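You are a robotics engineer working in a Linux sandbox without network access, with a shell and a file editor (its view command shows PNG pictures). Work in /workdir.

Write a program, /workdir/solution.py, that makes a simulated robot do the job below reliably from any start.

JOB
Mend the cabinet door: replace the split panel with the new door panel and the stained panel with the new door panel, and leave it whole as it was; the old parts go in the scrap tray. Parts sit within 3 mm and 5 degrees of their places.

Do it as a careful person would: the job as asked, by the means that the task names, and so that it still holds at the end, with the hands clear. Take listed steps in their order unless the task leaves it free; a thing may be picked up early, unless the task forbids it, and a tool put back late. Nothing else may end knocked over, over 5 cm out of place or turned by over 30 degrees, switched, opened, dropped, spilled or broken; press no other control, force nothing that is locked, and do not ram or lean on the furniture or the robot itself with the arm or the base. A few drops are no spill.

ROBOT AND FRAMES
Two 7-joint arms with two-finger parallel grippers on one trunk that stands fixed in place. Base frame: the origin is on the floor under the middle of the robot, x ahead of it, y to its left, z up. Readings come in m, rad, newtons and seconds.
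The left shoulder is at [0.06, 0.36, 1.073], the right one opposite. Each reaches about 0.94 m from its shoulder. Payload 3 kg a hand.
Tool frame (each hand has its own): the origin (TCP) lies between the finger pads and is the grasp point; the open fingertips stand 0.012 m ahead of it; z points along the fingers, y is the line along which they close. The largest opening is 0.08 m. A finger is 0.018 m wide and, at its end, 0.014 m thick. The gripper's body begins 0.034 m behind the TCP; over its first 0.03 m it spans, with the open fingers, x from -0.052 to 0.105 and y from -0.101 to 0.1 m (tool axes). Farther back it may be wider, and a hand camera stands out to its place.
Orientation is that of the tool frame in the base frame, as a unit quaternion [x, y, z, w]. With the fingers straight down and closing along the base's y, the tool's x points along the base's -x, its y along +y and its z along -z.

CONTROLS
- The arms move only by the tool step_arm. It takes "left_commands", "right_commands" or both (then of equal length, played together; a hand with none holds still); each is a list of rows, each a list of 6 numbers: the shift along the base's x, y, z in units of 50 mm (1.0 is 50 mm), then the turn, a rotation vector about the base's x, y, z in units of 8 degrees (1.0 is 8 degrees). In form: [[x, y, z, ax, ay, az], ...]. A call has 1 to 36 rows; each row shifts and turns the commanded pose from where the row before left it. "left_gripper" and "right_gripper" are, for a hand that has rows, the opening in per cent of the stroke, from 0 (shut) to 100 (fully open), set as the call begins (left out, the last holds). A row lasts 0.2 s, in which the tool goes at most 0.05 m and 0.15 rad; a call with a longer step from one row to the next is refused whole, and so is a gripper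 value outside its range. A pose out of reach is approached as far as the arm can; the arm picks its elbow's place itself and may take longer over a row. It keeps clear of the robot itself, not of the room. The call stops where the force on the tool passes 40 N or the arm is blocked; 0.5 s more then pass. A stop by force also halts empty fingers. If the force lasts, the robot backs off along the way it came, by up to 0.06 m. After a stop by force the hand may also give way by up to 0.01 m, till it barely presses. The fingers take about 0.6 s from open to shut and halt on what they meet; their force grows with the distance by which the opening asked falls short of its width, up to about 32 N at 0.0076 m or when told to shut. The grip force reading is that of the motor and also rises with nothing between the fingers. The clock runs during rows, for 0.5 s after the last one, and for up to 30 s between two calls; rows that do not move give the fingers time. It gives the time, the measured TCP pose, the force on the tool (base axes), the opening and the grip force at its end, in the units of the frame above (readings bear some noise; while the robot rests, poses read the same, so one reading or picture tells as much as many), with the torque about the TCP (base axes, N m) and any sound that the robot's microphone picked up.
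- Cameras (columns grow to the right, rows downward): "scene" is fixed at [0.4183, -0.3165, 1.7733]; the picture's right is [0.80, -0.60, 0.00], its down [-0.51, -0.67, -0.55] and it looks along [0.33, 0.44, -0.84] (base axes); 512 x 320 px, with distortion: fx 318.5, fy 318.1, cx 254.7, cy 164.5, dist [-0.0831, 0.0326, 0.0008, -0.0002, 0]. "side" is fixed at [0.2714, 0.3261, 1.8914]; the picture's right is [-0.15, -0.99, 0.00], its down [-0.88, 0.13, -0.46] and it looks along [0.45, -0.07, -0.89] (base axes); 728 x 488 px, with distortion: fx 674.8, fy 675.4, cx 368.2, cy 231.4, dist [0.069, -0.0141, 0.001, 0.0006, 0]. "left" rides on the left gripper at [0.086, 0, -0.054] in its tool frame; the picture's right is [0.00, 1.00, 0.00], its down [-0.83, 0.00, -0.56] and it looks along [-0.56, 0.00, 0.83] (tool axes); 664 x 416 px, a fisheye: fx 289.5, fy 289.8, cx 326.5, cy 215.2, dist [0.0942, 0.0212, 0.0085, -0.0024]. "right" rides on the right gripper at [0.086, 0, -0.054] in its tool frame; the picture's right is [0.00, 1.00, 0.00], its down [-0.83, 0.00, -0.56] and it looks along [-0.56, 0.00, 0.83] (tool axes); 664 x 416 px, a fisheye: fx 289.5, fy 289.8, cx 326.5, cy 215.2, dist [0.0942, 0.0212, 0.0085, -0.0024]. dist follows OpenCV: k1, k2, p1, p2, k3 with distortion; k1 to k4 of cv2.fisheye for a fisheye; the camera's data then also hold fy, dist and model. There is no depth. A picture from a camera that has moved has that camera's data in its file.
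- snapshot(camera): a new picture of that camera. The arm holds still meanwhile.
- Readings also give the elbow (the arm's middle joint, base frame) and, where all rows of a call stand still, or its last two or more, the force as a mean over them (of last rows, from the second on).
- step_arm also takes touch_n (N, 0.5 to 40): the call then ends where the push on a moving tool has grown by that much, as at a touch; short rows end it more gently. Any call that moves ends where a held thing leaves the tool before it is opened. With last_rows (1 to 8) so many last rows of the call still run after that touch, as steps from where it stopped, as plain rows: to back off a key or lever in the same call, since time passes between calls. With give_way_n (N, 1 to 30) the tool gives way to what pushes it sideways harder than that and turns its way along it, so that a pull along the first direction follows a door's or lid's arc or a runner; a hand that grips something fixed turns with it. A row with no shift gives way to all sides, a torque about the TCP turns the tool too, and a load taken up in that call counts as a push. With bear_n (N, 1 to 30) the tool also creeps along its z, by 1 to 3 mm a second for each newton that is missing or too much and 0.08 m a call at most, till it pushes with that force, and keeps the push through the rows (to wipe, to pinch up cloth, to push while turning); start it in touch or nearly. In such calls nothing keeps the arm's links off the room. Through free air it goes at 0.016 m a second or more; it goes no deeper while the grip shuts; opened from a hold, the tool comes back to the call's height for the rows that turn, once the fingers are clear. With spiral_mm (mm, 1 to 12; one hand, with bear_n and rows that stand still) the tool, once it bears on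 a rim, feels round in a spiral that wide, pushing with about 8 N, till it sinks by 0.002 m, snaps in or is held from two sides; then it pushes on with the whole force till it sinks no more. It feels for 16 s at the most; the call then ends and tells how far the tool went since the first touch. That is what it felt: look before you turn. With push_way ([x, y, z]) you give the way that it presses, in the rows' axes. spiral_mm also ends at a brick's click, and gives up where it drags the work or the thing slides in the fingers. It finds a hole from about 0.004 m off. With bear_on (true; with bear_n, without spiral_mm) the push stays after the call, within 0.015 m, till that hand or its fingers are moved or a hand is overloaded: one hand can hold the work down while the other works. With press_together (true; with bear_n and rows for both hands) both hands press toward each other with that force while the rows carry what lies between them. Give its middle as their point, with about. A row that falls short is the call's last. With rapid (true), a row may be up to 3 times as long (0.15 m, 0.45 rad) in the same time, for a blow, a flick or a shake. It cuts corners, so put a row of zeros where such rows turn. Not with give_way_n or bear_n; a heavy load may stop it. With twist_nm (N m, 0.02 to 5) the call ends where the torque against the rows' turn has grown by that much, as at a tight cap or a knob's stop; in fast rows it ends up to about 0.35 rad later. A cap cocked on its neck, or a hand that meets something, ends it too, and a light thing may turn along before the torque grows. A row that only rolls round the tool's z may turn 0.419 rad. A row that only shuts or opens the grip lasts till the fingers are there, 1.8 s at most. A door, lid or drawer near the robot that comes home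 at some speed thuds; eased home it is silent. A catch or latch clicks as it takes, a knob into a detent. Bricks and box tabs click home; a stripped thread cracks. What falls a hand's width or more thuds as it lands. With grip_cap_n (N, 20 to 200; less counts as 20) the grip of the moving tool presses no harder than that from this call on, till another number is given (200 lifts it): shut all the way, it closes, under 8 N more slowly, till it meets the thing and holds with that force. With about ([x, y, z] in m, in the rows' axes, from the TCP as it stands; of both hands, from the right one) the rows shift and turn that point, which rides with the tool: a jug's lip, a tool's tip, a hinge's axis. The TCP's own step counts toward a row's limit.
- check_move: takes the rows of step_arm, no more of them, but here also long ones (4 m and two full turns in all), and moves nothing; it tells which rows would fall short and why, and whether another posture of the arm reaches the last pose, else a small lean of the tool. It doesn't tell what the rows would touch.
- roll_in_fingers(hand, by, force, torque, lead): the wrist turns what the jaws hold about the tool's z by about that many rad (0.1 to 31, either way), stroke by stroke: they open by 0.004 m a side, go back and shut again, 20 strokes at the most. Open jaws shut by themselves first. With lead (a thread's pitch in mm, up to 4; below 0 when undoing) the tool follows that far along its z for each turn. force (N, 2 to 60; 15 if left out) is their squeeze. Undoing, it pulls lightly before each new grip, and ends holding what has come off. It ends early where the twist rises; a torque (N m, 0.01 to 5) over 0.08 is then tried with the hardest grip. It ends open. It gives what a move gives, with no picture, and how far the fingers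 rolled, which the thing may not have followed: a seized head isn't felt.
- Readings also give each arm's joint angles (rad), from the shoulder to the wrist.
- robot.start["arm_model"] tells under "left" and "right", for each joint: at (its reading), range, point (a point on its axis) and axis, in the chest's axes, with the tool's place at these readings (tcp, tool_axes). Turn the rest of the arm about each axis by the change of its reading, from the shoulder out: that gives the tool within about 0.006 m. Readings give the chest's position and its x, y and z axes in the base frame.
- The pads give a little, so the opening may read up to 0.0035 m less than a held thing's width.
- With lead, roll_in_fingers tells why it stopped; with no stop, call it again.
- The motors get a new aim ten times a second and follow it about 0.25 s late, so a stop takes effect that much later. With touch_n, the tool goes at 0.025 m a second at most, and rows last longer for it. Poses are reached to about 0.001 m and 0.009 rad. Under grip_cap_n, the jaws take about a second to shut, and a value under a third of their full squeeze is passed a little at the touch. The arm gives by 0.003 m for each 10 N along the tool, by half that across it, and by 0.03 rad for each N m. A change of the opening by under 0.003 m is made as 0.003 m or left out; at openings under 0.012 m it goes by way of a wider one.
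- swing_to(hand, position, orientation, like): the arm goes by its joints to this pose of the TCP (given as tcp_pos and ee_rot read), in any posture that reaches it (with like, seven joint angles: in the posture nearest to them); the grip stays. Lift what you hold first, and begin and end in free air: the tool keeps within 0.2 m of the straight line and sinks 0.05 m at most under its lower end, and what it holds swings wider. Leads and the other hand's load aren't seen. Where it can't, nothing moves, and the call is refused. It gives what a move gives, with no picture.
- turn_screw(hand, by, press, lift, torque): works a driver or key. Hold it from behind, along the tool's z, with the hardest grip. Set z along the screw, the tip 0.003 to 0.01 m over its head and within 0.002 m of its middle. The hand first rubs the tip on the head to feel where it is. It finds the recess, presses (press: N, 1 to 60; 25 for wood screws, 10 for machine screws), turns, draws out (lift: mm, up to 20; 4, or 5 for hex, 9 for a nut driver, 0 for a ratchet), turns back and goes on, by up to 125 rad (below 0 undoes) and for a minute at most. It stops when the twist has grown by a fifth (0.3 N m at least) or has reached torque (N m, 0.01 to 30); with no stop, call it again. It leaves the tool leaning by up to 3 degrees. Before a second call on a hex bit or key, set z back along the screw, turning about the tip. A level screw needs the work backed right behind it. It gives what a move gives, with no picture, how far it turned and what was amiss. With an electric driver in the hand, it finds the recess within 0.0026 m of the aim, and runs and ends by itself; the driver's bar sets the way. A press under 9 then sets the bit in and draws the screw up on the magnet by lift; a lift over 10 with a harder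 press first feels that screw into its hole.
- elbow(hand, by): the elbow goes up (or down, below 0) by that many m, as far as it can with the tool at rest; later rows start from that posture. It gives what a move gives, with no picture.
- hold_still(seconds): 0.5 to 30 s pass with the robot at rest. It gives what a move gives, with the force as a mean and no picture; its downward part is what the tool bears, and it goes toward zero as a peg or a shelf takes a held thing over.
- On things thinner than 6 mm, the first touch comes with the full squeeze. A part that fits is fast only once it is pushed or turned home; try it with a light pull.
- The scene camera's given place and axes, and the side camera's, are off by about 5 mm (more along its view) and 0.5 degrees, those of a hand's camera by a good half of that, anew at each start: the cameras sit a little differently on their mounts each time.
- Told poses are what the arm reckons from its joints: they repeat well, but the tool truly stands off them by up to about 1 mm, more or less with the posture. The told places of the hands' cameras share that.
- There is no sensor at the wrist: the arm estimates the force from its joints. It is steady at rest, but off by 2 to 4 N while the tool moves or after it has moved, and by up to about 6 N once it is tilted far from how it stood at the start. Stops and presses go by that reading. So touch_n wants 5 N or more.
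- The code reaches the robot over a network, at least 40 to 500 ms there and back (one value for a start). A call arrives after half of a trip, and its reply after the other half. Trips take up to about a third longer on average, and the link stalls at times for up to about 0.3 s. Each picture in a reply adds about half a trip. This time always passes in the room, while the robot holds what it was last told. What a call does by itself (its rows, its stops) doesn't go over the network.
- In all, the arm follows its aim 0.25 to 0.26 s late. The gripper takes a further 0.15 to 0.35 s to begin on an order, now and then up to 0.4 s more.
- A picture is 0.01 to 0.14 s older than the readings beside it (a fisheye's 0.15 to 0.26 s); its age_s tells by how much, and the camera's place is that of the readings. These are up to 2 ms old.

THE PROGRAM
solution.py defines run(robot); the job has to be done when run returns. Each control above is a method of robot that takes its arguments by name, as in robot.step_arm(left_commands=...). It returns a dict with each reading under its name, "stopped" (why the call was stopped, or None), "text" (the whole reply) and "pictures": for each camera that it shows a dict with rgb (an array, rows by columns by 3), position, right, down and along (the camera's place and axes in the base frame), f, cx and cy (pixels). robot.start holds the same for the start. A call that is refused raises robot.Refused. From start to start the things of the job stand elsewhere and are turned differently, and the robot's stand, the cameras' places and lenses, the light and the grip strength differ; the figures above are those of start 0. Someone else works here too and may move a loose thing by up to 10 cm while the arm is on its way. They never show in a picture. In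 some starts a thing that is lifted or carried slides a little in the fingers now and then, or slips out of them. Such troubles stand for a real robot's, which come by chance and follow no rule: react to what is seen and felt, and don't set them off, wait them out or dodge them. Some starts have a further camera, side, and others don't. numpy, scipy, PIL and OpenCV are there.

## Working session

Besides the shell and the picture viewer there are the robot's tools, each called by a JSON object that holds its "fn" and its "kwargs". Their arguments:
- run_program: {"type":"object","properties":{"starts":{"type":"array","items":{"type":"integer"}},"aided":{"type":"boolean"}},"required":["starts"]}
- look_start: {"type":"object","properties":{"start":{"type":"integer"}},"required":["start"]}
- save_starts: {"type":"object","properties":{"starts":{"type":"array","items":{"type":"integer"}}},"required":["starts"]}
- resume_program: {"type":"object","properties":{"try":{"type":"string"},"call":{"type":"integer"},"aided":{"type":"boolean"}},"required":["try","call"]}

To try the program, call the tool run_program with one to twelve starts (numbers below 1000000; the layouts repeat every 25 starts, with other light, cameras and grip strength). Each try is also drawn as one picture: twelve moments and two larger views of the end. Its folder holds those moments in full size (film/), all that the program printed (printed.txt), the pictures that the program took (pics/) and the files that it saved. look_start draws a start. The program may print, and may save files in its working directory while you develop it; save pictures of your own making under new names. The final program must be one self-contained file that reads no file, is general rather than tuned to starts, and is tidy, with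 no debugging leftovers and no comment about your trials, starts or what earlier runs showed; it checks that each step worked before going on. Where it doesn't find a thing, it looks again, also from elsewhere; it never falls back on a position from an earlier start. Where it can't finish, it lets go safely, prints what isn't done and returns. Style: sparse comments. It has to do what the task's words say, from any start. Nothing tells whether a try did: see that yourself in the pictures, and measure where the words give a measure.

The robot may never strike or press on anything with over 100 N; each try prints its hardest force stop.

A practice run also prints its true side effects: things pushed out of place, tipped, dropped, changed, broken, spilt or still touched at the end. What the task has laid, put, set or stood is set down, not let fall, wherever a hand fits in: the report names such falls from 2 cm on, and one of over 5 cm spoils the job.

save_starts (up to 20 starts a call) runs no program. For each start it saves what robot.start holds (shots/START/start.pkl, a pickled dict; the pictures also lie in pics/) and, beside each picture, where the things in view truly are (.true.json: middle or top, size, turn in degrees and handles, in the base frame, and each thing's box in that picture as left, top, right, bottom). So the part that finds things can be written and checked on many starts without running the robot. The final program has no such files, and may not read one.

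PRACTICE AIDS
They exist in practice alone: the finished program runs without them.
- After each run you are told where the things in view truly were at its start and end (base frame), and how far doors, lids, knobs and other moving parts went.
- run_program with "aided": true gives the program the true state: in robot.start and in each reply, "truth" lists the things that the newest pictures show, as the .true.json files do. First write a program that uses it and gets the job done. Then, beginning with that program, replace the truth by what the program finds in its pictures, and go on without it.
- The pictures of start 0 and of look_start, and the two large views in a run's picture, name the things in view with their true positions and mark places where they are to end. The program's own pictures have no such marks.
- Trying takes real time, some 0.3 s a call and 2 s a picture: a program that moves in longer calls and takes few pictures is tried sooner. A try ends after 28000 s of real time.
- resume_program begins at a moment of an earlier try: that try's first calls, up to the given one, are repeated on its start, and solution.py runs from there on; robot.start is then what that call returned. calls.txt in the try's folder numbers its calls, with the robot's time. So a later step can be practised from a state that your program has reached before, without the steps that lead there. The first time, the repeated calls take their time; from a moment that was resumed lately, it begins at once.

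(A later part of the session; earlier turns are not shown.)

```bash
cd /workdir; cat > tools.py <<'E'
import json,glob,pickle
def truth(s):
    T={}
    for f in glob.glob(f'/workdir/shots/{s}/pics/*.true.json'):
        for t in json.load(open(f))['things']:
            k=(t['name'],tuple(t.get('centre',t.get('top'))))
            T[k]=t
    return sorted(T.values(),key=lambda t:(t['name'],t.get('centre',t.get('top'))[1]))
def start(s): return pickle.load(open(f'/workdir/shots/{s}/start.pkl','rb'))
E
python3 -c "
from tools import *
for s in range(25):
    d=start(s)
    print('==',s,list(d['pictures']),d['left_tcp_pos'],d['right_tcp_pos'],d['chest position'],d['pictures']['scene']['position'])
    for t in truth(s): print('   ',t['name'],t.get('centre',t.get('top')),t['size'],t['yaw'],t.get('tilt'),t.get('foot_top_z'), {k:v for k,v in t.items() if k not in ('name','centre','top','size','yaw','tilt','foot_top_z','box')} or '')
"
```

```text
== 0 ['scene', 'right', 'left', 'side'] [0.4917, 0.4377, 1.0758] [0.3349, -0.0266, 1.1744] [-0.0001, 0.0002, 1.0732] [ 0.4183 -0.3165  1.7733]
    door panel [0.71, 0.189, 0.841] [0.086, 0.109, 0.012] -90.0 90 [0.787, 0.896] 
    door panel [0.765, 0.603, 0.802] [0.086, 0.109, 0.012] -108.0 90 [0.748, 0.857] 
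    door panel [0.708, 0.621, 0.802] [0.086, 0.109, 0.012] -108.0 90 [0.748, 0.857] 
    door rail [0.71, 0.29, 0.911] [0.36, 0.042, 0.021] -90.0 90 [0.89, 0.932] 
    panel stand [0.737, 0.612, 0.764] [0.11, 0.11, 0.048] -108.0 0 [0.74, 0.788] 
    panelled door frame [0.71, 0.29, 0.842] [0.36, 0.18, 0.021] -90.0 90 [0.752, 0.932] 
    scrap tray inside [0.727, -0.075, 0.746] [0.2, 0.164] -102.0 None None 
    split panel [0.71, 0.391, 0.841] [0.086, 0.109, 0.012] -90.0 90 [0.787, 0.896] 
    stained panel [0.71, 0.29, 0.841] [0.086, 0.109, 0.012] -90.0 90 [0.787, 0.896] 
    walnut peg [0.7, 0.131, 0.911] [0.016, 0.016, 0.04] -90.0 90 [0.903, 0.919] 
    walnut peg [0.7, 0.449, 0.911] [0.016, 0.016, 0.04] -90.0 90 [0.903, 0.919] 
== 1 ['scene', 'right', 'left', 'side'] [0.4077, 0.4256, 1.142] [0.5595, -0.03, 1.1164] [-0.0001, -0.0002, 1.0732] [0.5189 0.9749 1.5295]
    door panel [0.71, 0.189, 0.841] [0.086, 0.109, 0.012] -90.0 90 [0.787, 0.896] 
    door panel [0.781, 0.603, 0.802] [0.086, 0.109, 0.012] -105.0 90 [0.748, 0.857] 
    door panel [0.723, 0.619, 0.802] [0.086, 0.109, 0.012] -105.0 90 [0.748, 0.857] 
    door rail [0.71, 0.29, 0.911] [0.36, 0.042, 0.021] -90.0 90 [0.89, 0.932] 
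    scrap tray [0.72, -0.099, 0.757] [0.216, 0.18, 0.035] -108.0 0 [0.74, 0.775] 
    scrap tray inside [0.72, -0.099, 0.746] [0.2, 0.164] -108.0 None None 
    split panel [0.71, 0.391, 0.841] [0.086, 0.109, 0.012] -90.0 90 [0.787, 0.896] 
    stained panel [0.71, 0.29, 0.841] [0.086, 0.109, 0.012] -90.0 90 [0.787, 0.896] 
    walnut peg [0.7, 0.131, 0.911] [0.016, 0.016, 0.04] -90.0 90 [0.903, 0.919] 
    walnut peg [0.7, 0.449, 0.911] [0.016, 0.016, 0.04] -90.0 90 [0.903, 0.919] 
== 2 ['scene', 'right', 'left', 'side'] [0.4184, 0.513, 1.1126] [0.6258, -0.0029, 1.0913] [-0.0002, 0.0001, 1.073] [0.3349 0.8914 1.5474]
    door panel [0.71, 0.189, 0.841] [0.086, 0.109, 0.012] -90.0 90 [0.787, 0.896] 
    door panel [0.746, 0.557, 0.802] [0.086, 0.109, 0.012] -105.0 90 [0.748, 0.857] 
    door panel [0.688, 0.573, 0.802] [0.086, 0.109, 0.012] -105.0 90 [0.748, 0.857] 
    door rail [0.71, 0.29, 0.911] [0.36, 0.042, 0.021] -90.0 90 [0.89, 0.932] 
    leaflet [0.958, -0.017, 0.873] [0.42, 0.193, 0.265] -90.0 0 [0.74, 1.005] 
    panelled door frame [0.71, 0.29, 0.842] [0.36, 0.18, 0.021] -90.0 90 [0.752, 0.932] 
    scrap tray [0.702, -0.037, 0.757] [0.216, 0.18, 0.035] -107.0 0 [0.74, 0.775] 
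    scrap tray inside [0.702, -0.037, 0.746] [0.2, 0.164] -107.0 None None 
    split panel [0.71, 0.391, 0.841] [0.086, 0.109, 0.012] -90.0 90 [0.787, 0.896] 
    stained panel [0.71, 0.29, 0.841] [0.086, 0.109, 0.012] -90.0 90 [0.787, 0.896] 
    walnut peg [0.7, 0.131, 0.911] [0.016, 0.016, 0.04] -90.0 90 [0.903, 0.919] 
    walnut peg [0.7, 0.449, 0.911] [0.016, 0.016, 0.04] -90.0 90 [0.903, 0.919] 
== 3 ['scene', 'right', 'left', 'side'] [0.4317, 0.4351, 1.123] [0.5686, 0.0178, 1.1193] [0.0001, 0.0001, 1.0729] [0.321  0.876  1.5513]
    door panel [0.71, 0.189, 0.841] [0.086, 0.109, 0.012] -90.0 90 [0.787, 0.896] 
    door panel [0.685, 0.587, 0.802] [0.086, 0.109, 0.012] -69.0 90 [0.748, 0.857] 
    door panel [0.741, 0.609, 0.802] [0.086, 0.109, 0.012] -69.0 90 [0.748, 0.857] 
    door rail [0.71, 0.29, 0.911] [0.36, 0.042, 0.021] -90.0 90 [0.89, 0.932] 
    panelled door frame [0.71, 0.29, 0.842] [0.36, 0.18, 0.021] -90.0 90 [0.752, 0.932] 
    scrap tray [0.712, -0.067, 0.757] [0.216, 0.18, 0.035] -117.0 0 [0.74, 0.775] 
    scrap tray inside [0.712, -0.067, 0.746] [0.2, 0.164] -117.0 None None 
    split panel [0.71, 0.391, 0.841] [0.086, 0.109, 0.012] -90.0 90 [0.787, 0.896] 
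    stained panel [0.71, 0.29, 0.841] [0.086, 0.109, 0.012] -90.0 90 [0.787, 0.896] 
    walnut peg [0.7, 0.131, 0.911] [0.016, 0.016, 0.04] -90.0 90 [0.903, 0.919] 
    walnut peg [0.7, 0.449, 0.911] [0.016, 0.016, 0.04] -90.0 90 [0.903, 0.919] 
== 4 ['scene', 'right', 'left', 'side'] [0.4278, 0.4328, 1.154] [0.5151, -0.0249, 1.1337] [0.0, -0.0, 1.0732] [0.5133 0.1857 1.9027]
    door panel [0.71, 0.139, 0.841] [0.086, 0.109, 0.012] -90.0 90 [0.787, 0.896] 
    door panel [0.684, 0.509, 0.802] [0.086, 0.109, 0.012] -119.0 90 [0.748, 0.857] 
    door panel [0.631, 0.537, 0.802] [0.086, 0.109, 0.012] -119.0 90 [0.748, 0.857] 
    door rail [0.71, 0.24, 0.911] [0.36, 0.042, 0.021] -90.0 90 [0.89, 0.932] 
    scrap tray inside [0.745, -0.09, 0.746] [0.2, 0.164] -82.0 None None 
    split panel [0.71, 0.341, 0.841] [0.086, 0.109, 0.012] -90.0 90 [0.787, 0.896] 
    stained panel [0.71, 0.24, 0.841] [0.086, 0.109, 0.012] -90.0 90 [0.787, 0.896] 
    walnut peg [0.7, 0.081, 0.911] [0.016, 0.016, 0.04] -90.0 90 [0.903, 0.919] 
    walnut peg [0.7, 0.399, 0.911] [0.016, 0.016, 0.04] -90.0 90 [0.903, 0.919] 
== 5 ['scene', 'right', 'left', 'side'] [0.437, 0.504, 1.1414] [0.4845, 0.0266, 1.0969] [0.0, 0.0, 1.0727] [0.4426 1.1646 1.7891]
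    door panel [0.71, 0.189, 0.841] [0.086, 0.109, 0.012] -90.0 90 [0.787, 0.896] 
    door panel [0.639, 0.554, 0.802] [0.086, 0.109, 0.012] -78.0 90 [0.748, 0.857] 
    door panel [0.698, 0.566, 0.802] [0.086, 0.109, 0.012] -78.0 90 [0.748, 0.857] 
    door rail [0.71, 0.29, 0.911] [0.36, 0.042, 0.021] -90.0 90 [0.89, 0.932] 
    panel stand [0.668, 0.56, 0.764] [0.11, 0.11, 0.048] -78.0 0 [0.74, 0.788] 
    panelled door frame [0.71, 0.29, 0.842] [0.36, 0.18, 0.021] -90.0 90 [0.752, 0.932] 
    scrap tray inside [0.789, -0.047, 0.746] [0.2, 0.164] -75.0 None None 
    split panel [0.71, 0.391, 0.841] [0.086, 0.109, 0.012] -90.0 90 [0.787, 0.896] 
    stained panel [0.71, 0.29, 0.841] [0.086, 0.109, 0.012] -90.0 90 [0.787, 0.896] 
    walnut peg [0.7, 0.131, 0.911] [0.016, 0.016, 0.04] -90.0 90 [0.903, 0.919] 
    walnut peg [0.7, 0.449, 0.911] [0.016, 0.016, 0.04] -90.0 90 [0.903, 0.919] 
== 6 ['scene', 'right', 'left', 'side'] [0.4958, 0.4863, 1.1549] [0.4852, -0.0037, 1.1619] [-0.0, 0.0, 1.0729] [ 0.5064 -0.3772  1.6728]
    door panel [0.71, 0.189, 0.841] [0.086, 0.109, 0.012] -90.0 90 [0.787, 0.896] 
    door panel [0.646, 0.574, 0.802] [0.086, 0.109, 0.012] -61.0 90 [0.748, 0.857] 
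    door panel [0.698, 0.603, 0.802] [0.086, 0.109, 0.012] -61.0 90 [0.748, 0.857] 
    door rail [0.71, 0.29, 0.911] [0.36, 0.042, 0.021] -90.0 90 [0.89, 0.932] 
    panel stand [0.672, 0.588, 0.764] [0.11, 0.11, 0.048] -61.0 0 [0.74, 0.788] 
    panelled door frame [0.71, 0.29, 0.842] [0.36, 0.18, 0.021] -90.0 90 [0.752, 0.932] 
    scrap tray inside [0.692, -0.076, 0.746] [0.2, 0.164] -73.0 None None 
    split panel [0.71, 0.391, 0.841] [0.086, 0.109, 0.012] -90.0 90 [0.787, 0.896] 
    stained panel [0.71, 0.29, 0.841] [0.086, 0.109, 0.012] -90.0 90 [0.787, 0.896] 
    walnut peg [0.7, 0.131, 0.911] [0.016, 0.016, 0.04] -90.0 90 [0.903, 0.919] 
    walnut peg [0.7, 0.449, 0.911] [0.016, 0.016, 0.04] -90.0 90 [0.903, 0.919] 
== 7 ['scene', 'right', 'left', 'side'] [0.3953, 0.5074, 1.0961] [0.4839, 0.035, 1.1042] [0.0001, -0.0002, 1.0731] [0.3344 1.1189 1.8856]
    door panel [0.71, 0.189, 0.841] [0.086, 0.109, 0.012] -90.0 90 [0.787, 0.896] 
    door panel [0.648, 0.61, 0.802] [0.086, 0.109, 0.012] -71.0 90 [0.748, 0.857] 
    door panel [0.705, 0.629, 0.802] [0.086, 0.109, 0.012] -71.0 90 [0.748, 0.857] 
    door rail [0.71, 0.29, 0.911] [0.36, 0.042, 0.021] -90.0 90 [0.89, 0.932] 
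    panelled door frame [0.71, 0.29, 0.842] [0.36, 0.18, 0.021] -90.0 90 [0.752, 0.932] 
    scrap tray [0.723, -0.094, 0.757] [0.216, 0.18, 0.035] -103.0 0 [0.74, 0.775] 
    scrap tray inside [0.723, -0.094, 0.746] [0.2, 0.164] -103.0 None None 
    split panel [0.71, 0.391, 0.841] [0.086, 0.109, 0.012] -90.0 90 [0.787, 0.896] 
    stained panel [0.71, 0.29, 0.841] [0.086, 0.109, 0.012] -90.0 90 [0.787, 0.896] 
    walnut peg [0.7, 0.131, 0.911] [0.016, 0.016, 0.04] -90.0 90 [0.903, 0.919] 
    walnut peg [0.7, 0.449, 0.911] [0.016, 0.016, 0.04] -90.0 90 [0.903, 0.919] 
== 8 ['scene', 'right', 'left', 'side'] [0.494, 0.496, 1.0903] [0.4079, -0.0449, 1.1092] [-0.0001, -0.0001, 1.073] [ 0.483  -0.5564  1.555 ]
    door panel [0.71, 0.139, 0.841] [0.086, 0.109, 0.012] -90.0 90 [0.787, 0.896] 
    door panel [0.848, 0.536, 0.802] [0.086, 0.109, 0.012] -111.0 90 [0.748, 0.857] 
    door panel [0.792, 0.558, 0.802] [0.086, 0.109, 0.012] -111.0 90 [0.748, 0.857] 
    door rail [0.71, 0.24, 0.911] [0.36, 0.042, 0.021] -90.0 90 [0.89, 0.932] 
    panelled door frame [0.71, 0.24, 0.842] [0.36, 0.18, 0.021] -90.0 90 [0.752, 0.932] 
    scrap tray inside [0.732, -0.105, 0.746] [0.2, 0.164] -77.0 None None 
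    split panel [0.71, 0.341, 0.841] [0.086, 0.109, 0.012] -90.0 90 [0.787, 0.896] 
    stained panel [0.71, 0.24, 0.841] [0.086, 0.109, 0.012] -90.0 90 [0.787, 0.896] 
    walnut peg [0.7, 0.081, 0.911] [0.016, 0.016, 0.04] -90.0 90 [0.903, 0.919] 
    walnut peg [0.7, 0.399, 0.911] [0.016, 0.016, 0.04] -90.0 90 [0.903, 0.919] 
== 9 ['scene', 'right', 'left', 'side'] [0.4218, 0.3698, 1.1112] [0.6311, -0.0618, 1.1179] [-0.0, 0.0, 1.0728] [0.4047 1.1196 1.8579]
    door panel [0.71, 0.139, 0.841] [0.086, 0.109, 0.012] -90.0 90 [0.787, 0.896] 
    door panel [0.622, 0.544, 0.802] [0.086, 0.109, 0.012] -60.0 90 [0.748, 0.857] 
    door panel [0.674, 0.573, 0.802] [0.086, 0.109, 0.012] -60.0 90 [0.748, 0.857] 
    door rail [0.71, 0.24, 0.911] [0.36, 0.042, 0.021] -90.0 90 [0.89, 0.932] 
    panelled door frame [0.71, 0.24, 0.842] [0.36, 0.18, 0.021] -90.0 90 [0.752, 0.932] 
    scrap tray [0.792, -0.088, 0.757] [0.216, 0.18, 0.035] -82.0 0 [0.74, 0.775] 
    scrap tray inside [0.792, -0.088, 0.746] [0.2, 0.164] -82.0 None None 
    split panel [0.71, 0.341, 0.841] [0.086, 0.109, 0.012] -90.0 90 [0.787, 0.896] 
    stained panel [0.71, 0.24, 0.841] [0.086, 0.109, 0.012] -90.0 90 [0.787, 0.896] 
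    walnut peg [0.7, 0.081, 0.911] [0.016, 0.016, 0.04] -90.0 90 [0.903, 0.919] 
    walnut peg [0.7, 0.399, 0.911] [0.016, 0.016, 0.04] -90.0 90 [0.903, 0.919] 
== 10 ['scene', 'right', 'left', 'side'] [0.442, 0.3765, 1.1137] [0.4059, -0.0584, 1.1117] [0.0, -0.0, 1.073] [0.1799 1.1763 1.6085]
    door panel [0.71, 0.139, 0.841] [0.086, 0.109, 0.012] -90.0 90 [0.787, 0.896] 
    door panel [0.761, 0.502, 0.802] [0.086, 0.109, 0.012] -112.0 90 [0.748, 0.857] 
    door panel [0.705, 0.525, 0.802] [0.086, 0.109, 0.012] -112.0 90 [0.748, 0.857] 
    door rail [0.71, 0.24, 0.911] [0.36, 0.042, 0.021] -90.0 90 [0.89, 0.932] 
    panelled door frame [0.71, 0.24, 0.842] [0.36, 0.18, 0.021] -90.0 90 [0.752, 0.932] 
    scrap tray inside [0.711, -0.131, 0.746] [0.2, 0.164] -93.0 None None 
    split panel [0.71, 0.341, 0.841] [0.086, 0.109, 0.012] -90.0 90 [0.787, 0.896] 
    stained panel [0.71, 0.24, 0.841] [0.086, 0.109, 0.012] -90.0 90 [0.787, 0.896] 
    walnut peg [0.7, 0.081, 0.911] [0.016, 0.016, 0.04] -90.0 90 [0.903, 0.919] 
    walnut peg [0.7, 0.399, 0.911] [0.016, 0.016, 0.04] -90.0 90 [0.903, 0.919] 
== 11 ['scene', 'right', 'left', 'side'] [0.4984, 0.4561, 1.152] [0.5741, -0.04, 1.12] [-0.0001, 0.0001, 1.073] [0.0184 0.7026 1.4665]
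    door panel [0.71, 0.189, 0.841] [0.086, 0.109, 0.012] -90.0 90 [0.787, 0.896] 
    door panel [0.754, 0.582, 0.802] [0.086, 0.109, 0.012] -108.0 90 [0.748, 0.857] 
    door panel [0.697, 0.601, 0.802] [0.086, 0.109, 0.012] -108.0 90 [0.748, 0.857] 
    door rail [0.71, 0.29, 0.911] [0.36, 0.042, 0.021] -90.0 90 [0.89, 0.932] 
    panelled door frame [0.71, 0.29, 0.842] [0.36, 0.18, 0.021] -90.0 90 [0.752, 0.932] 
    scrap tray [0.699, -0.091, 0.757] [0.216, 0.18, 0.035] -113.0 0 [0.74, 0.775] 
    scrap tray inside [0.699, -0.091, 0.746] [0.2, 0.164] -113.0 None None 
    split panel [0.71, 0.391, 0.841] [0.086, 0.109, 0.012] -90.0 90 [0.787, 0.896] 
    stained panel [0.71, 0.29, 0.841] [0.086, 0.109, 0.012] -90.0 90 [0.787, 0.896] 
    walnut peg [0.7, 0.131, 0.911] [0.016, 0.016, 0.04] -90.0 90 [0.903, 0.919] 
    walnut peg [0.7, 0.449, 0.911] [0.016, 0.016, 0.04] -90.0 90 [0.903, 0.919] 
== 12 ['scene', 'right', 'left', 'side'] [0.4516, 0.4609, 1.1126] [0.4836, 0.0351, 1.1698] [0.0002, 0.0, 1.0731] [0.4364 0.7247 1.6932]
    door panel [0.71, 0.189, 0.841] [0.086, 0.109, 0.012] -90.0 90 [0.787, 0.896] 
    door panel [0.766, 0.573, 0.802] [0.086, 0.109, 0.012] -112.0 90 [0.748, 0.857] 
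    door panel [0.71, 0.595, 0.802] [0.086, 0.109, 0.012] -112.0 90 [0.748, 0.857] 
    door rail [0.71, 0.29, 0.911] [0.36, 0.042, 0.021] -90.0 90 [0.89, 0.932] 
    panelled door frame [0.71, 0.29, 0.842] [0.36, 0.18, 0.021] -90.0 90 [0.752, 0.932] 
    scrap tray inside [0.739, -0.066, 0.746] [0.2, 0.164] -80.0 None None 
    split panel [0.71, 0.391, 0.841] [0.086, 0.109, 0.012] -90.0 90 [0.787, 0.896] 
    stained panel [0.71, 0.29, 0.841] [0.086, 0.109, 0.012] -90.0 90 [0.787, 0.896] 
    walnut peg [0.7, 0.131, 0.911] [0.016, 0.016, 0.04] -90.0 90 [0.903, 0.919] 
    walnut peg [0.7, 0.449, 0.911] [0.016, 0.016, 0.04] -90.0 90 [0.903, 0.919] 
== 13 ['scene', 'right', 'left', 'side'] [0.4395, 0.4562, 1.1707] [0.6099, -0.0387, 1.0844] [0.0, -0.0001, 1.0732] [0.3521 0.2799 1.8258]
    door panel [0.71, 0.189, 0.841] [0.086, 0.109, 0.012] -90.0 90 [0.787, 0.896] 
    door panel [0.658, 0.568, 0.802] [0.086, 0.109, 0.012] -88.0 90 [0.748, 0.857] 
    door panel [0.718, 0.571, 0.802] [0.086, 0.109, 0.012] -88.0 90 [0.748, 0.857] 
    door rail [0.71, 0.29, 0.911] [0.36, 0.042, 0.021] -90.0 90 [0.89, 0.932] 
    leaflet [0.973, 0.035, 0.873] [0.42, 0.193, 0.265] -78.0 0 [0.74, 1.005] 
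    panelled door frame [0.71, 0.29, 0.842] [0.36, 0.18, 0.021] -90.0 90 [0.752, 0.932] 
    scrap tray [0.666, -0.094, 0.757] [0.216, 0.18, 0.035] -91.0 0 [0.74, 0.775] 
    scrap tray inside [0.666, -0.094, 0.746] [0.2, 0.164] -91.0 None None 
    split panel [0.71, 0.391, 0.841] [0.086, 0.109, 0.012] -90.0 90 [0.787, 0.896] 
    stained panel [0.71, 0.29, 0.841] [0.086, 0.109, 0.012] -90.0 90 [0.787, 0.896] 
    walnut peg [0.7, 0.131, 0.911] [0.016, 0.016, 0.04] -90.0 90 [0.903, 0.919] 
    walnut peg [0.7, 0.449, 0.911] [0.016, 0.016, 0.04] -90.0 90 [0.903, 0.919] 
== 14 ['scene', 'right', 'left', 'side'] [0.3674, 0.4002, 1.0934] [0.5929, -0.0182, 1.128] [-0.0, 0.0, 1.073] [0.083  0.8842 1.4806]
    door panel [0.71, 0.189, 0.841] [0.086, 0.109, 0.012] -90.0 90 [0.787, 0.896] 
    door panel [0.733, 0.623, 0.802] [0.086, 0.109, 0.012] -114.0 90 [0.748, 0.857] 
    door panel [0.678, 0.647, 0.802] [0.086, 0.109, 0.012] -114.0 90 [0.748, 0.857] 
    door rail [0.71, 0.29, 0.911] [0.36, 0.042, 0.021] -90.0 90 [0.89, 0.932] 
    scrap tray [0.682, -0.075, 0.757] [0.216, 0.18, 0.035] -99.0 0 [0.74, 0.775] 
    scrap tray inside [0.682, -0.075, 0.746] [0.2, 0.164] -99.0 None None 
    split panel [0.71, 0.391, 0.841] [0.086, 0.109, 0.012] -90.0 90 [0.787, 0.896] 
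    stained panel [0.71, 0.29, 0.841] [0.086, 0.109, 0.012] -90.0 90 [0.787, 0.896] 
    walnut peg [0.7, 0.131, 0.911] [0.016, 0.016, 0.04] -90.0 90 [0.903, 0.919] 
    walnut peg [0.7, 0.449, 0.911] [0.016, 0.016, 0.04] -90.0 90 [0.903, 0.919] 
== 15 ['scene', 'right', 'left', 'side'] [0.4141, 0.4928, 1.081] [0.4855, 0.0099, 1.1138] [-0.0001, 0.0001, 1.0729] [0.3037 0.6609 1.6594]
    door panel [0.71, 0.189, 0.841] [0.086, 0.109, 0.012] -90.0 90 [0.787, 0.896] 
    door panel [0.701, 0.554, 0.802] [0.086, 0.109, 0.012] -80.0 90 [0.748, 0.857] 
    door panel [0.76, 0.564, 0.802] [0.086, 0.109, 0.012] -80.0 90 [0.748, 0.857] 
    door rail [0.71, 0.29, 0.911] [0.36, 0.042, 0.021] -90.0 90 [0.89, 0.932] 
    panelled door frame [0.71, 0.29, 0.842] [0.36, 0.18, 0.021] -90.0 90 [0.752, 0.932] 
    scrap tray inside [0.76, -0.095, 0.746] [0.2, 0.164] -98.0 None None 
    split panel [0.71, 0.391, 0.841] [0.086, 0.109, 0.012] -90.0 90 [0.787, 0.896] 
    stained panel [0.71, 0.29, 0.841] [0.086, 0.109, 0.012] -90.0 90 [0.787, 0.896] 
    walnut peg [0.7, 0.131, 0.911] [0.016, 0.016, 0.04] -90.0 90 [0.903, 0.919] 
    walnut peg [0.7, 0.449, 0.911] [0.016, 0.016, 0.04] -90.0 90 [0.903, 0.919] 
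== 16 ['scene', 'right', 'left', 'side'] [0.4782, 0.4529, 1.1357] [0.5779, -0.0171, 1.1722] [-0.0001, 0.0, 1.0731] [0.2822 1.2024 1.685 ]
    door panel [0.71, 0.189, 0.841] [0.086, 0.109, 0.012] -90.0 90 [0.787, 0.896] 
    door panel [0.667, 0.588, 0.802] [0.086, 0.109, 0.012] -92.0 90 [0.748, 0.857] 
    door panel [0.607, 0.59, 0.802] [0.086, 0.109, 0.012] -92.0 90 [0.748, 0.857] 
    door rail [0.71, 0.29, 0.911] [0.36, 0.042, 0.021] -90.0 90 [0.89, 0.932] 
    panel stand [0.637, 0.589, 0.764] [0.11, 0.11, 0.048] -92.0 0 [0.74, 0.788] 
    panelled door frame [0.71, 0.29, 0.842] [0.36, 0.18, 0.021] -90.0 90 [0.752, 0.932] 
    scrap tray inside [0.725, -0.094, 0.746] [0.2, 0.164] -66.0 None None 
    split panel [0.71, 0.391, 0.841] [0.086, 0.109, 0.012] -90.0 90 [0.787, 0.896] 
    stained panel [0.71, 0.29, 0.841] [0.086, 0.109, 0.012] -90.0 90 [0.787, 0.896] 
    walnut peg [0.7, 0.131, 0.911] [0.016, 0.016, 0.04] -90.0 90 [0.903, 0.919] 
    walnut peg [0.7, 0.449, 0.911] [0.016, 0.016, 0.04] -90.0 90 [0.903, 0.919] 
== 17 ['scene', 'right', 'left', 'side'] [0.4629, 0.4156, 1.0729] [0.4842, 0.0309, 1.1296] [-0.0001, -0.0003, 1.0732] [0.4394 0.0436 1.8468]
    door panel [0.71, 0.189, 0.841] [0.086, 0.109, 0.012] -90.0 90 [0.787, 0.896] 
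    door panel [0.729, 0.569, 0.802] [0.086, 0.109, 0.012] -127.0 90 [0.748, 0.857] 
    door panel [0.681, 0.605, 0.802] [0.086, 0.109, 0.012] -127.0 90 [0.748, 0.857] 
    door rail [0.71, 0.29, 0.911] [0.36, 0.042, 0.021] -90.0 90 [0.89, 0.932] 
    panel stand [0.705, 0.587, 0.764] [0.11, 0.11, 0.048] -127.0 0 [0.74, 0.788] 
    panelled door frame [0.71, 0.29, 0.842] [0.36, 0.18, 0.021] -90.0 90 [0.752, 0.932] 
    scrap tray [0.697, -0.032, 0.757] [0.216, 0.18, 0.035] -89.0 0 [0.74, 0.775] 
    scrap tray inside [0.697, -0.032, 0.746] [0.2, 0.164] -89.0 None None 
    split panel [0.71, 0.391, 0.841] [0.086, 0.109, 0.012] -90.0 90 [0.787, 0.896] 
    stained panel [0.71, 0.29, 0.841] [0.086, 0.109, 0.012] -90.0 90 [0.787, 0.896] 
    walnut peg [0.7, 0.131, 0.911] [0.016, 0.016, 0.04] -90.0 90 [0.903, 0.919] 
    walnut peg [0.7, 0.449, 0.911] [0.016, 0.016, 0.04] -90.0 90 [0.903, 0.919] 
== 18 ['scene', 'right', 'left', 'side'] [0.3878, 0.384, 1.0741] [0.4851, -0.0118, 1.1573] [0.0, -0.0001, 1.073] [0.269  0.8456 1.4747]
    door panel [0.71, 0.189, 0.841] [0.086, 0.109, 0.012] -90.0 90 [0.787, 0.896] 
    door panel [0.768, 0.563, 0.802] [0.086, 0.109, 0.012] -84.0 90 [0.748, 0.857] 
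    door panel [0.827, 0.569, 0.802] [0.086, 0.109, 0.012] -84.0 90 [0.748, 0.857] 
    door rail [0.71, 0.29, 0.911] [0.36, 0.042, 0.021] -90.0 90 [0.89, 0.932] 
    panelled door frame [0.71, 0.29, 0.842] [0.36, 0.18, 0.021] -90.0 90 [0.752, 0.932] 
    scrap tray inside [0.742, -0.087, 0.746] [0.2, 0.164] -115.0 None None 
    split panel [0.71, 0.391, 0.841] [0.086, 0.109, 0.012] -90.0 90 [0.787, 0.896] 
    stained panel [0.71, 0.29, 0.841] [0.086, 0.109, 0.012] -90.0 90 [0.787, 0.896] 
    walnut peg [0.7, 0.131, 0.911] [0.016, 0.016, 0.04] -90.0 90 [0.903, 0.919] 
    walnut peg [0.7, 0.449, 0.911] [0.016, 0.016, 0.04] -90.0 90 [0.903, 0.919] 
== 19 ['scene', 'right', 'left', 'side'] [0.4374, 0.5073, 1.114] [0.4853, 0.0088, 1.1422] [-0.0, -0.0, 1.0731] [0.3671 0.9741 1.5348]
    door panel [0.71, 0.239, 0.841] [0.086, 0.109, 0.012] -90.0 90 [0.787, 0.896] 
    door panel [0.735, 0.646, 0.802] [0.086, 0.109, 0.012] -109.0 90 [0.748, 0.857] 
    door panel [0.678, 0.665, 0.802] [0.086, 0.109, 0.012] -109.0 90 [0.748, 0.857] 
    door rail [0.71, 0.34, 0.911] [0.36, 0.042, 0.021] -90.0 90 [0.89, 0.932] 
    panelled door frame [0.71, 0.34, 0.842] [0.36, 0.18, 0.021] -90.0 90 [0.752, 0.932] 
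    scrap tray [0.676, -0.033, 0.757] [0.216, 0.18, 0.035] -99.0 0 [0.74, 0.775] 
    scrap tray inside [0.676, -0.033, 0.746] [0.2, 0.164] -99.0 None None 
    split panel [0.71, 0.441, 0.841] [0.086, 0.109, 0.012] -90.0 90 [0.787, 0.896] 
    stained panel [0.71, 0.34, 0.841] [0.086, 0.109, 0.012] -90.0 90 [0.787, 0.896] 
    walnut peg [0.7, 0.181, 0.911] [0.016, 0.016, 0.04] -90.0 90 [0.903, 0.919] 
    walnut peg [0.7, 0.499, 0.911] [0.016, 0.016, 0.04] -90.0 90 [0.903, 0.919] 
== 20 ['scene', 'right', 'left', 'side'] [0.3724, 0.4251, 1.1154] [0.4833, 0.0413, 1.1356] [-0.0001, -0.0002, 1.073] [0.2878 0.9373 1.4484]
    door panel [0.71, 0.189, 0.841] [0.086, 0.109, 0.012] -90.0 90 [0.787, 0.896] 
    door panel [0.747, 0.565, 0.802] [0.086, 0.109, 0.012] -62.0 90 [0.748, 0.857] 
    door panel [0.8, 0.594, 0.802] [0.086, 0.109, 0.012] -62.0 90 [0.748, 0.857] 
    door rail [0.71, 0.29, 0.911] [0.36, 0.042, 0.021] -90.0 90 [0.89, 0.932] 
    scrap tray [0.686, -0.044, 0.757] [0.216, 0.18, 0.035] -78.0 0 [0.74, 0.775] 
    scrap tray inside [0.686, -0.044, 0.746] [0.2, 0.164] -78.0 None None 
    split panel [0.71, 0.391, 0.841] [0.086, 0.109, 0.012] -90.0 90 [0.787, 0.896] 
    stained panel [0.71, 0.29, 0.841] [0.086, 0.109, 0.012] -90.0 90 [0.787, 0.896] 
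    walnut peg [0.7, 0.131, 0.911] [0.016, 0.016, 0.04] -90.0 90 [0.903, 0.919] 
    walnut peg [0.7, 0.449, 0.911] [0.016, 0.016, 0.04] -90.0 90 [0.903, 0.919] 
== 21 ['scene', 'right', 'left', 'side'] [0.4079, 0.5088, 1.1286] [0.5769, 0.0442, 1.0788] [0.0001, -0.0001, 1.0731] [0.3016 0.8564 1.6128]
    door panel [0.71, 0.189, 0.841] [0.086, 0.109, 0.012] -90.0 90 [0.787, 0.896] 
    door panel [0.61, 0.596, 0.802] [0.086, 0.109, 0.012] -88.0 90 [0.748, 0.857] 
    door panel [0.67, 0.598, 0.802] [0.086, 0.109, 0.012] -88.0 90 [0.748, 0.857] 
    door rail [0.71, 0.29, 0.911] [0.36, 0.042, 0.021] -90.0 90 [0.89, 0.932] 
    panel stand [0.64, 0.597, 0.764] [0.11, 0.11, 0.048] -88.0 0 [0.74, 0.788] 
    panelled door frame [0.71, 0.29, 0.842] [0.36, 0.18, 0.021] -90.0 90 [0.752, 0.932] 
    scrap tray [0.69, -0.057, 0.757] [0.216, 0.18, 0.035] -93.0 0 [0.74, 0.775] 
    scrap tray inside [0.69, -0.057, 0.746] [0.2, 0.164] -93.0 None None 
    split panel [0.71, 0.391, 0.841] [0.086, 0.109, 0.012] -90.0 90 [0.787, 0.896] 
    stained panel [0.71, 0.29, 0.841] [0.086, 0.109, 0.012] -90.0 90 [0.787, 0.896] 
    walnut peg [0.7, 0.131, 0.911] [0.016, 0.016, 0.04] -90.0 90 [0.903, 0.919] 
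    walnut peg [0.7, 0.449, 0.911] [0.016, 0.016, 0.04] -90.0 90 [0.903, 0.919] 
== 22 ['scene', 'right', 'left', 'side'] [0.485, 0.4732, 1.1006] [0.4833, -0.0392, 1.1311] [0.0001, -0.0001, 1.073] [1.1124 0.6802 1.6786]
    door panel [0.71, 0.189, 0.841] [0.086, 0.109, 0.012] -90.0 90 [0.787, 0.896] 
    door panel [0.85, 0.523, 0.802] [0.086, 0.109, 0.012] -111.0 90 [0.748, 0.857] 
    door panel [0.794, 0.544, 0.802] [0.086, 0.109, 0.012] -111.0 90 [0.748, 0.857] 
    door rail [0.71, 0.29, 0.911] [0.36, 0.042, 0.021] -90.0 90 [0.89, 0.932] 
    panelled door frame [0.71, 0.29, 0.842] [0.36, 0.18, 0.021] -90.0 90 [0.752, 0.932] 
    scrap tray inside [0.799, -0.072, 0.746] [0.2, 0.164] -92.0 None None 
    split panel [0.71, 0.391, 0.841] [0.086, 0.109, 0.012] -90.0 90 [0.787, 0.896] 
    stained panel [0.71, 0.29, 0.841] [0.086, 0.109, 0.012] -90.0 90 [0.787, 0.896] 
    walnut peg [0.7, 0.131, 0.911] [0.016, 0.016, 0.04] -90.0 90 [0.903, 0.919] 
    walnut peg [0.7, 0.449, 0.911] [0.016, 0.016, 0.04] -90.0 90 [0.903, 0.919] 
== 23 ['scene', 'right', 'left', 'side'] [0.4777, 0.3738, 1.1667] [0.5587, -0.0663, 1.1706] [0.0001, 0.0002, 1.0731] [0.9375 0.1825 1.8729]
    door panel [0.71, 0.139, 0.841] [0.086, 0.109, 0.012] -90.0 90 [0.787, 0.896] 
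    door panel [0.722, 0.499, 0.802] [0.086, 0.109, 0.012] -79.0 90 [0.748, 0.857] 
    door panel [0.781, 0.51, 0.802] [0.086, 0.109, 0.012] -79.0 90 [0.748, 0.857] 
    door rail [0.71, 0.24, 0.911] [0.36, 0.042, 0.021] -90.0 90 [0.89, 0.932] 
    panelled door frame [0.71, 0.24, 0.842] [0.36, 0.18, 0.021] -90.0 90 [0.752, 0.932] 
    scrap tray [0.684, -0.081, 0.757] [0.216, 0.18, 0.035] -96.0 0 [0.74, 0.775] 
    scrap tray inside [0.684, -0.081, 0.746] [0.2, 0.164] -96.0 None None 
    split panel [0.71, 0.341, 0.841] [0.086, 0.109, 0.012] -90.0 90 [0.787, 0.896] 
    stained panel [0.71, 0.24, 0.841] [0.086, 0.109, 0.012] -90.0 90 [0.787, 0.896] 
    walnut peg [0.7, 0.081, 0.911] [0.016, 0.016, 0.04] -90.0 90 [0.903, 0.919] 
    walnut peg [0.7, 0.399, 0.911] [0.016, 0.016, 0.04] -90.0 90 [0.903, 0.919] 
== 24 ['scene', 'right', 'left', 'side'] [0.4319, 0.3841, 1.1608] [0.5911, 0.0226, 1.1201] [-0.0, 0.0, 1.0729] [0.3622 0.7836 1.5654]
    door panel [0.71, 0.139, 0.841] [0.086, 0.109, 0.012] -90.0 90 [0.787, 0.896] 
    door panel [0.848, 0.501, 0.802] [0.086, 0.109, 0.012] -111.0 90 [0.748, 0.857] 
    door panel [0.791, 0.522, 0.802] [0.086, 0.109, 0.012] -111.0 90 [0.748, 0.857] 
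    door rail [0.71, 0.24, 0.911] [0.36, 0.042, 0.021] -90.0 90 [0.89, 0.932] 
    panelled door frame [0.71, 0.24, 0.842] [0.36, 0.18, 0.021] -90.0 90 [0.752, 0.932] 
    scrap tray [0.681, -0.128, 0.757] [0.216, 0.18, 0.035] -90.0 0 [0.74, 0.775] 
    scrap tray inside [0.681, -0.128, 0.746] [0.2, 0.164] -90.0 None None 
    split panel [0.71, 0.341, 0.841] [0.086, 0.109, 0.012] -90.0 90 [0.787, 0.896] 
    stained panel [0.71, 0.24, 0.841] [0.086, 0.109, 0.012] -90.0 90 [0.787, 0.896] 
    walnut peg [0.7, 0.081, 0.911] [0.016, 0.016, 0.04] -90.0 90 [0.903, 0.919] 
    walnut peg [0.7, 0.399, 0.911] [0.016, 0.016, 0.04] -90.0 90 [0.903, 0.919] 
```

```bash
cd /workdir; mkdir -p v; python3 -c "
from tools import *
import cv2, numpy as np
d=start(0)
im=d['pictures']['side']['rgb']
a=cv2.resize(im[0:210,350:600],None,fx=5,fy=5,interpolation=cv2.INTER_CUBIC)
cv2.imwrite('v/a.png',a[...,::-1])
im=d['pictures']['left']['rgb']
a=cv2.resize(im[180:380,70:500][::-1,::-1],None,fx=3.5,fy=3.5,interpolation=cv2.INTER_CUBIC)
cv2.imwrite('v/b.png',a[...,::-1])
ims=[cv2.resize(start(s)['pictures']['side']['rgb'],(485,325),interpolation=cv2.INTER_AREA) for s in range(1,17)]
cv2.imwrite('v/c.png',np.vstack([np.hstack(ims[i*4:i*4+4]) for i in range(4)])[...,::-1])
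"
```

```text
(no output)
```

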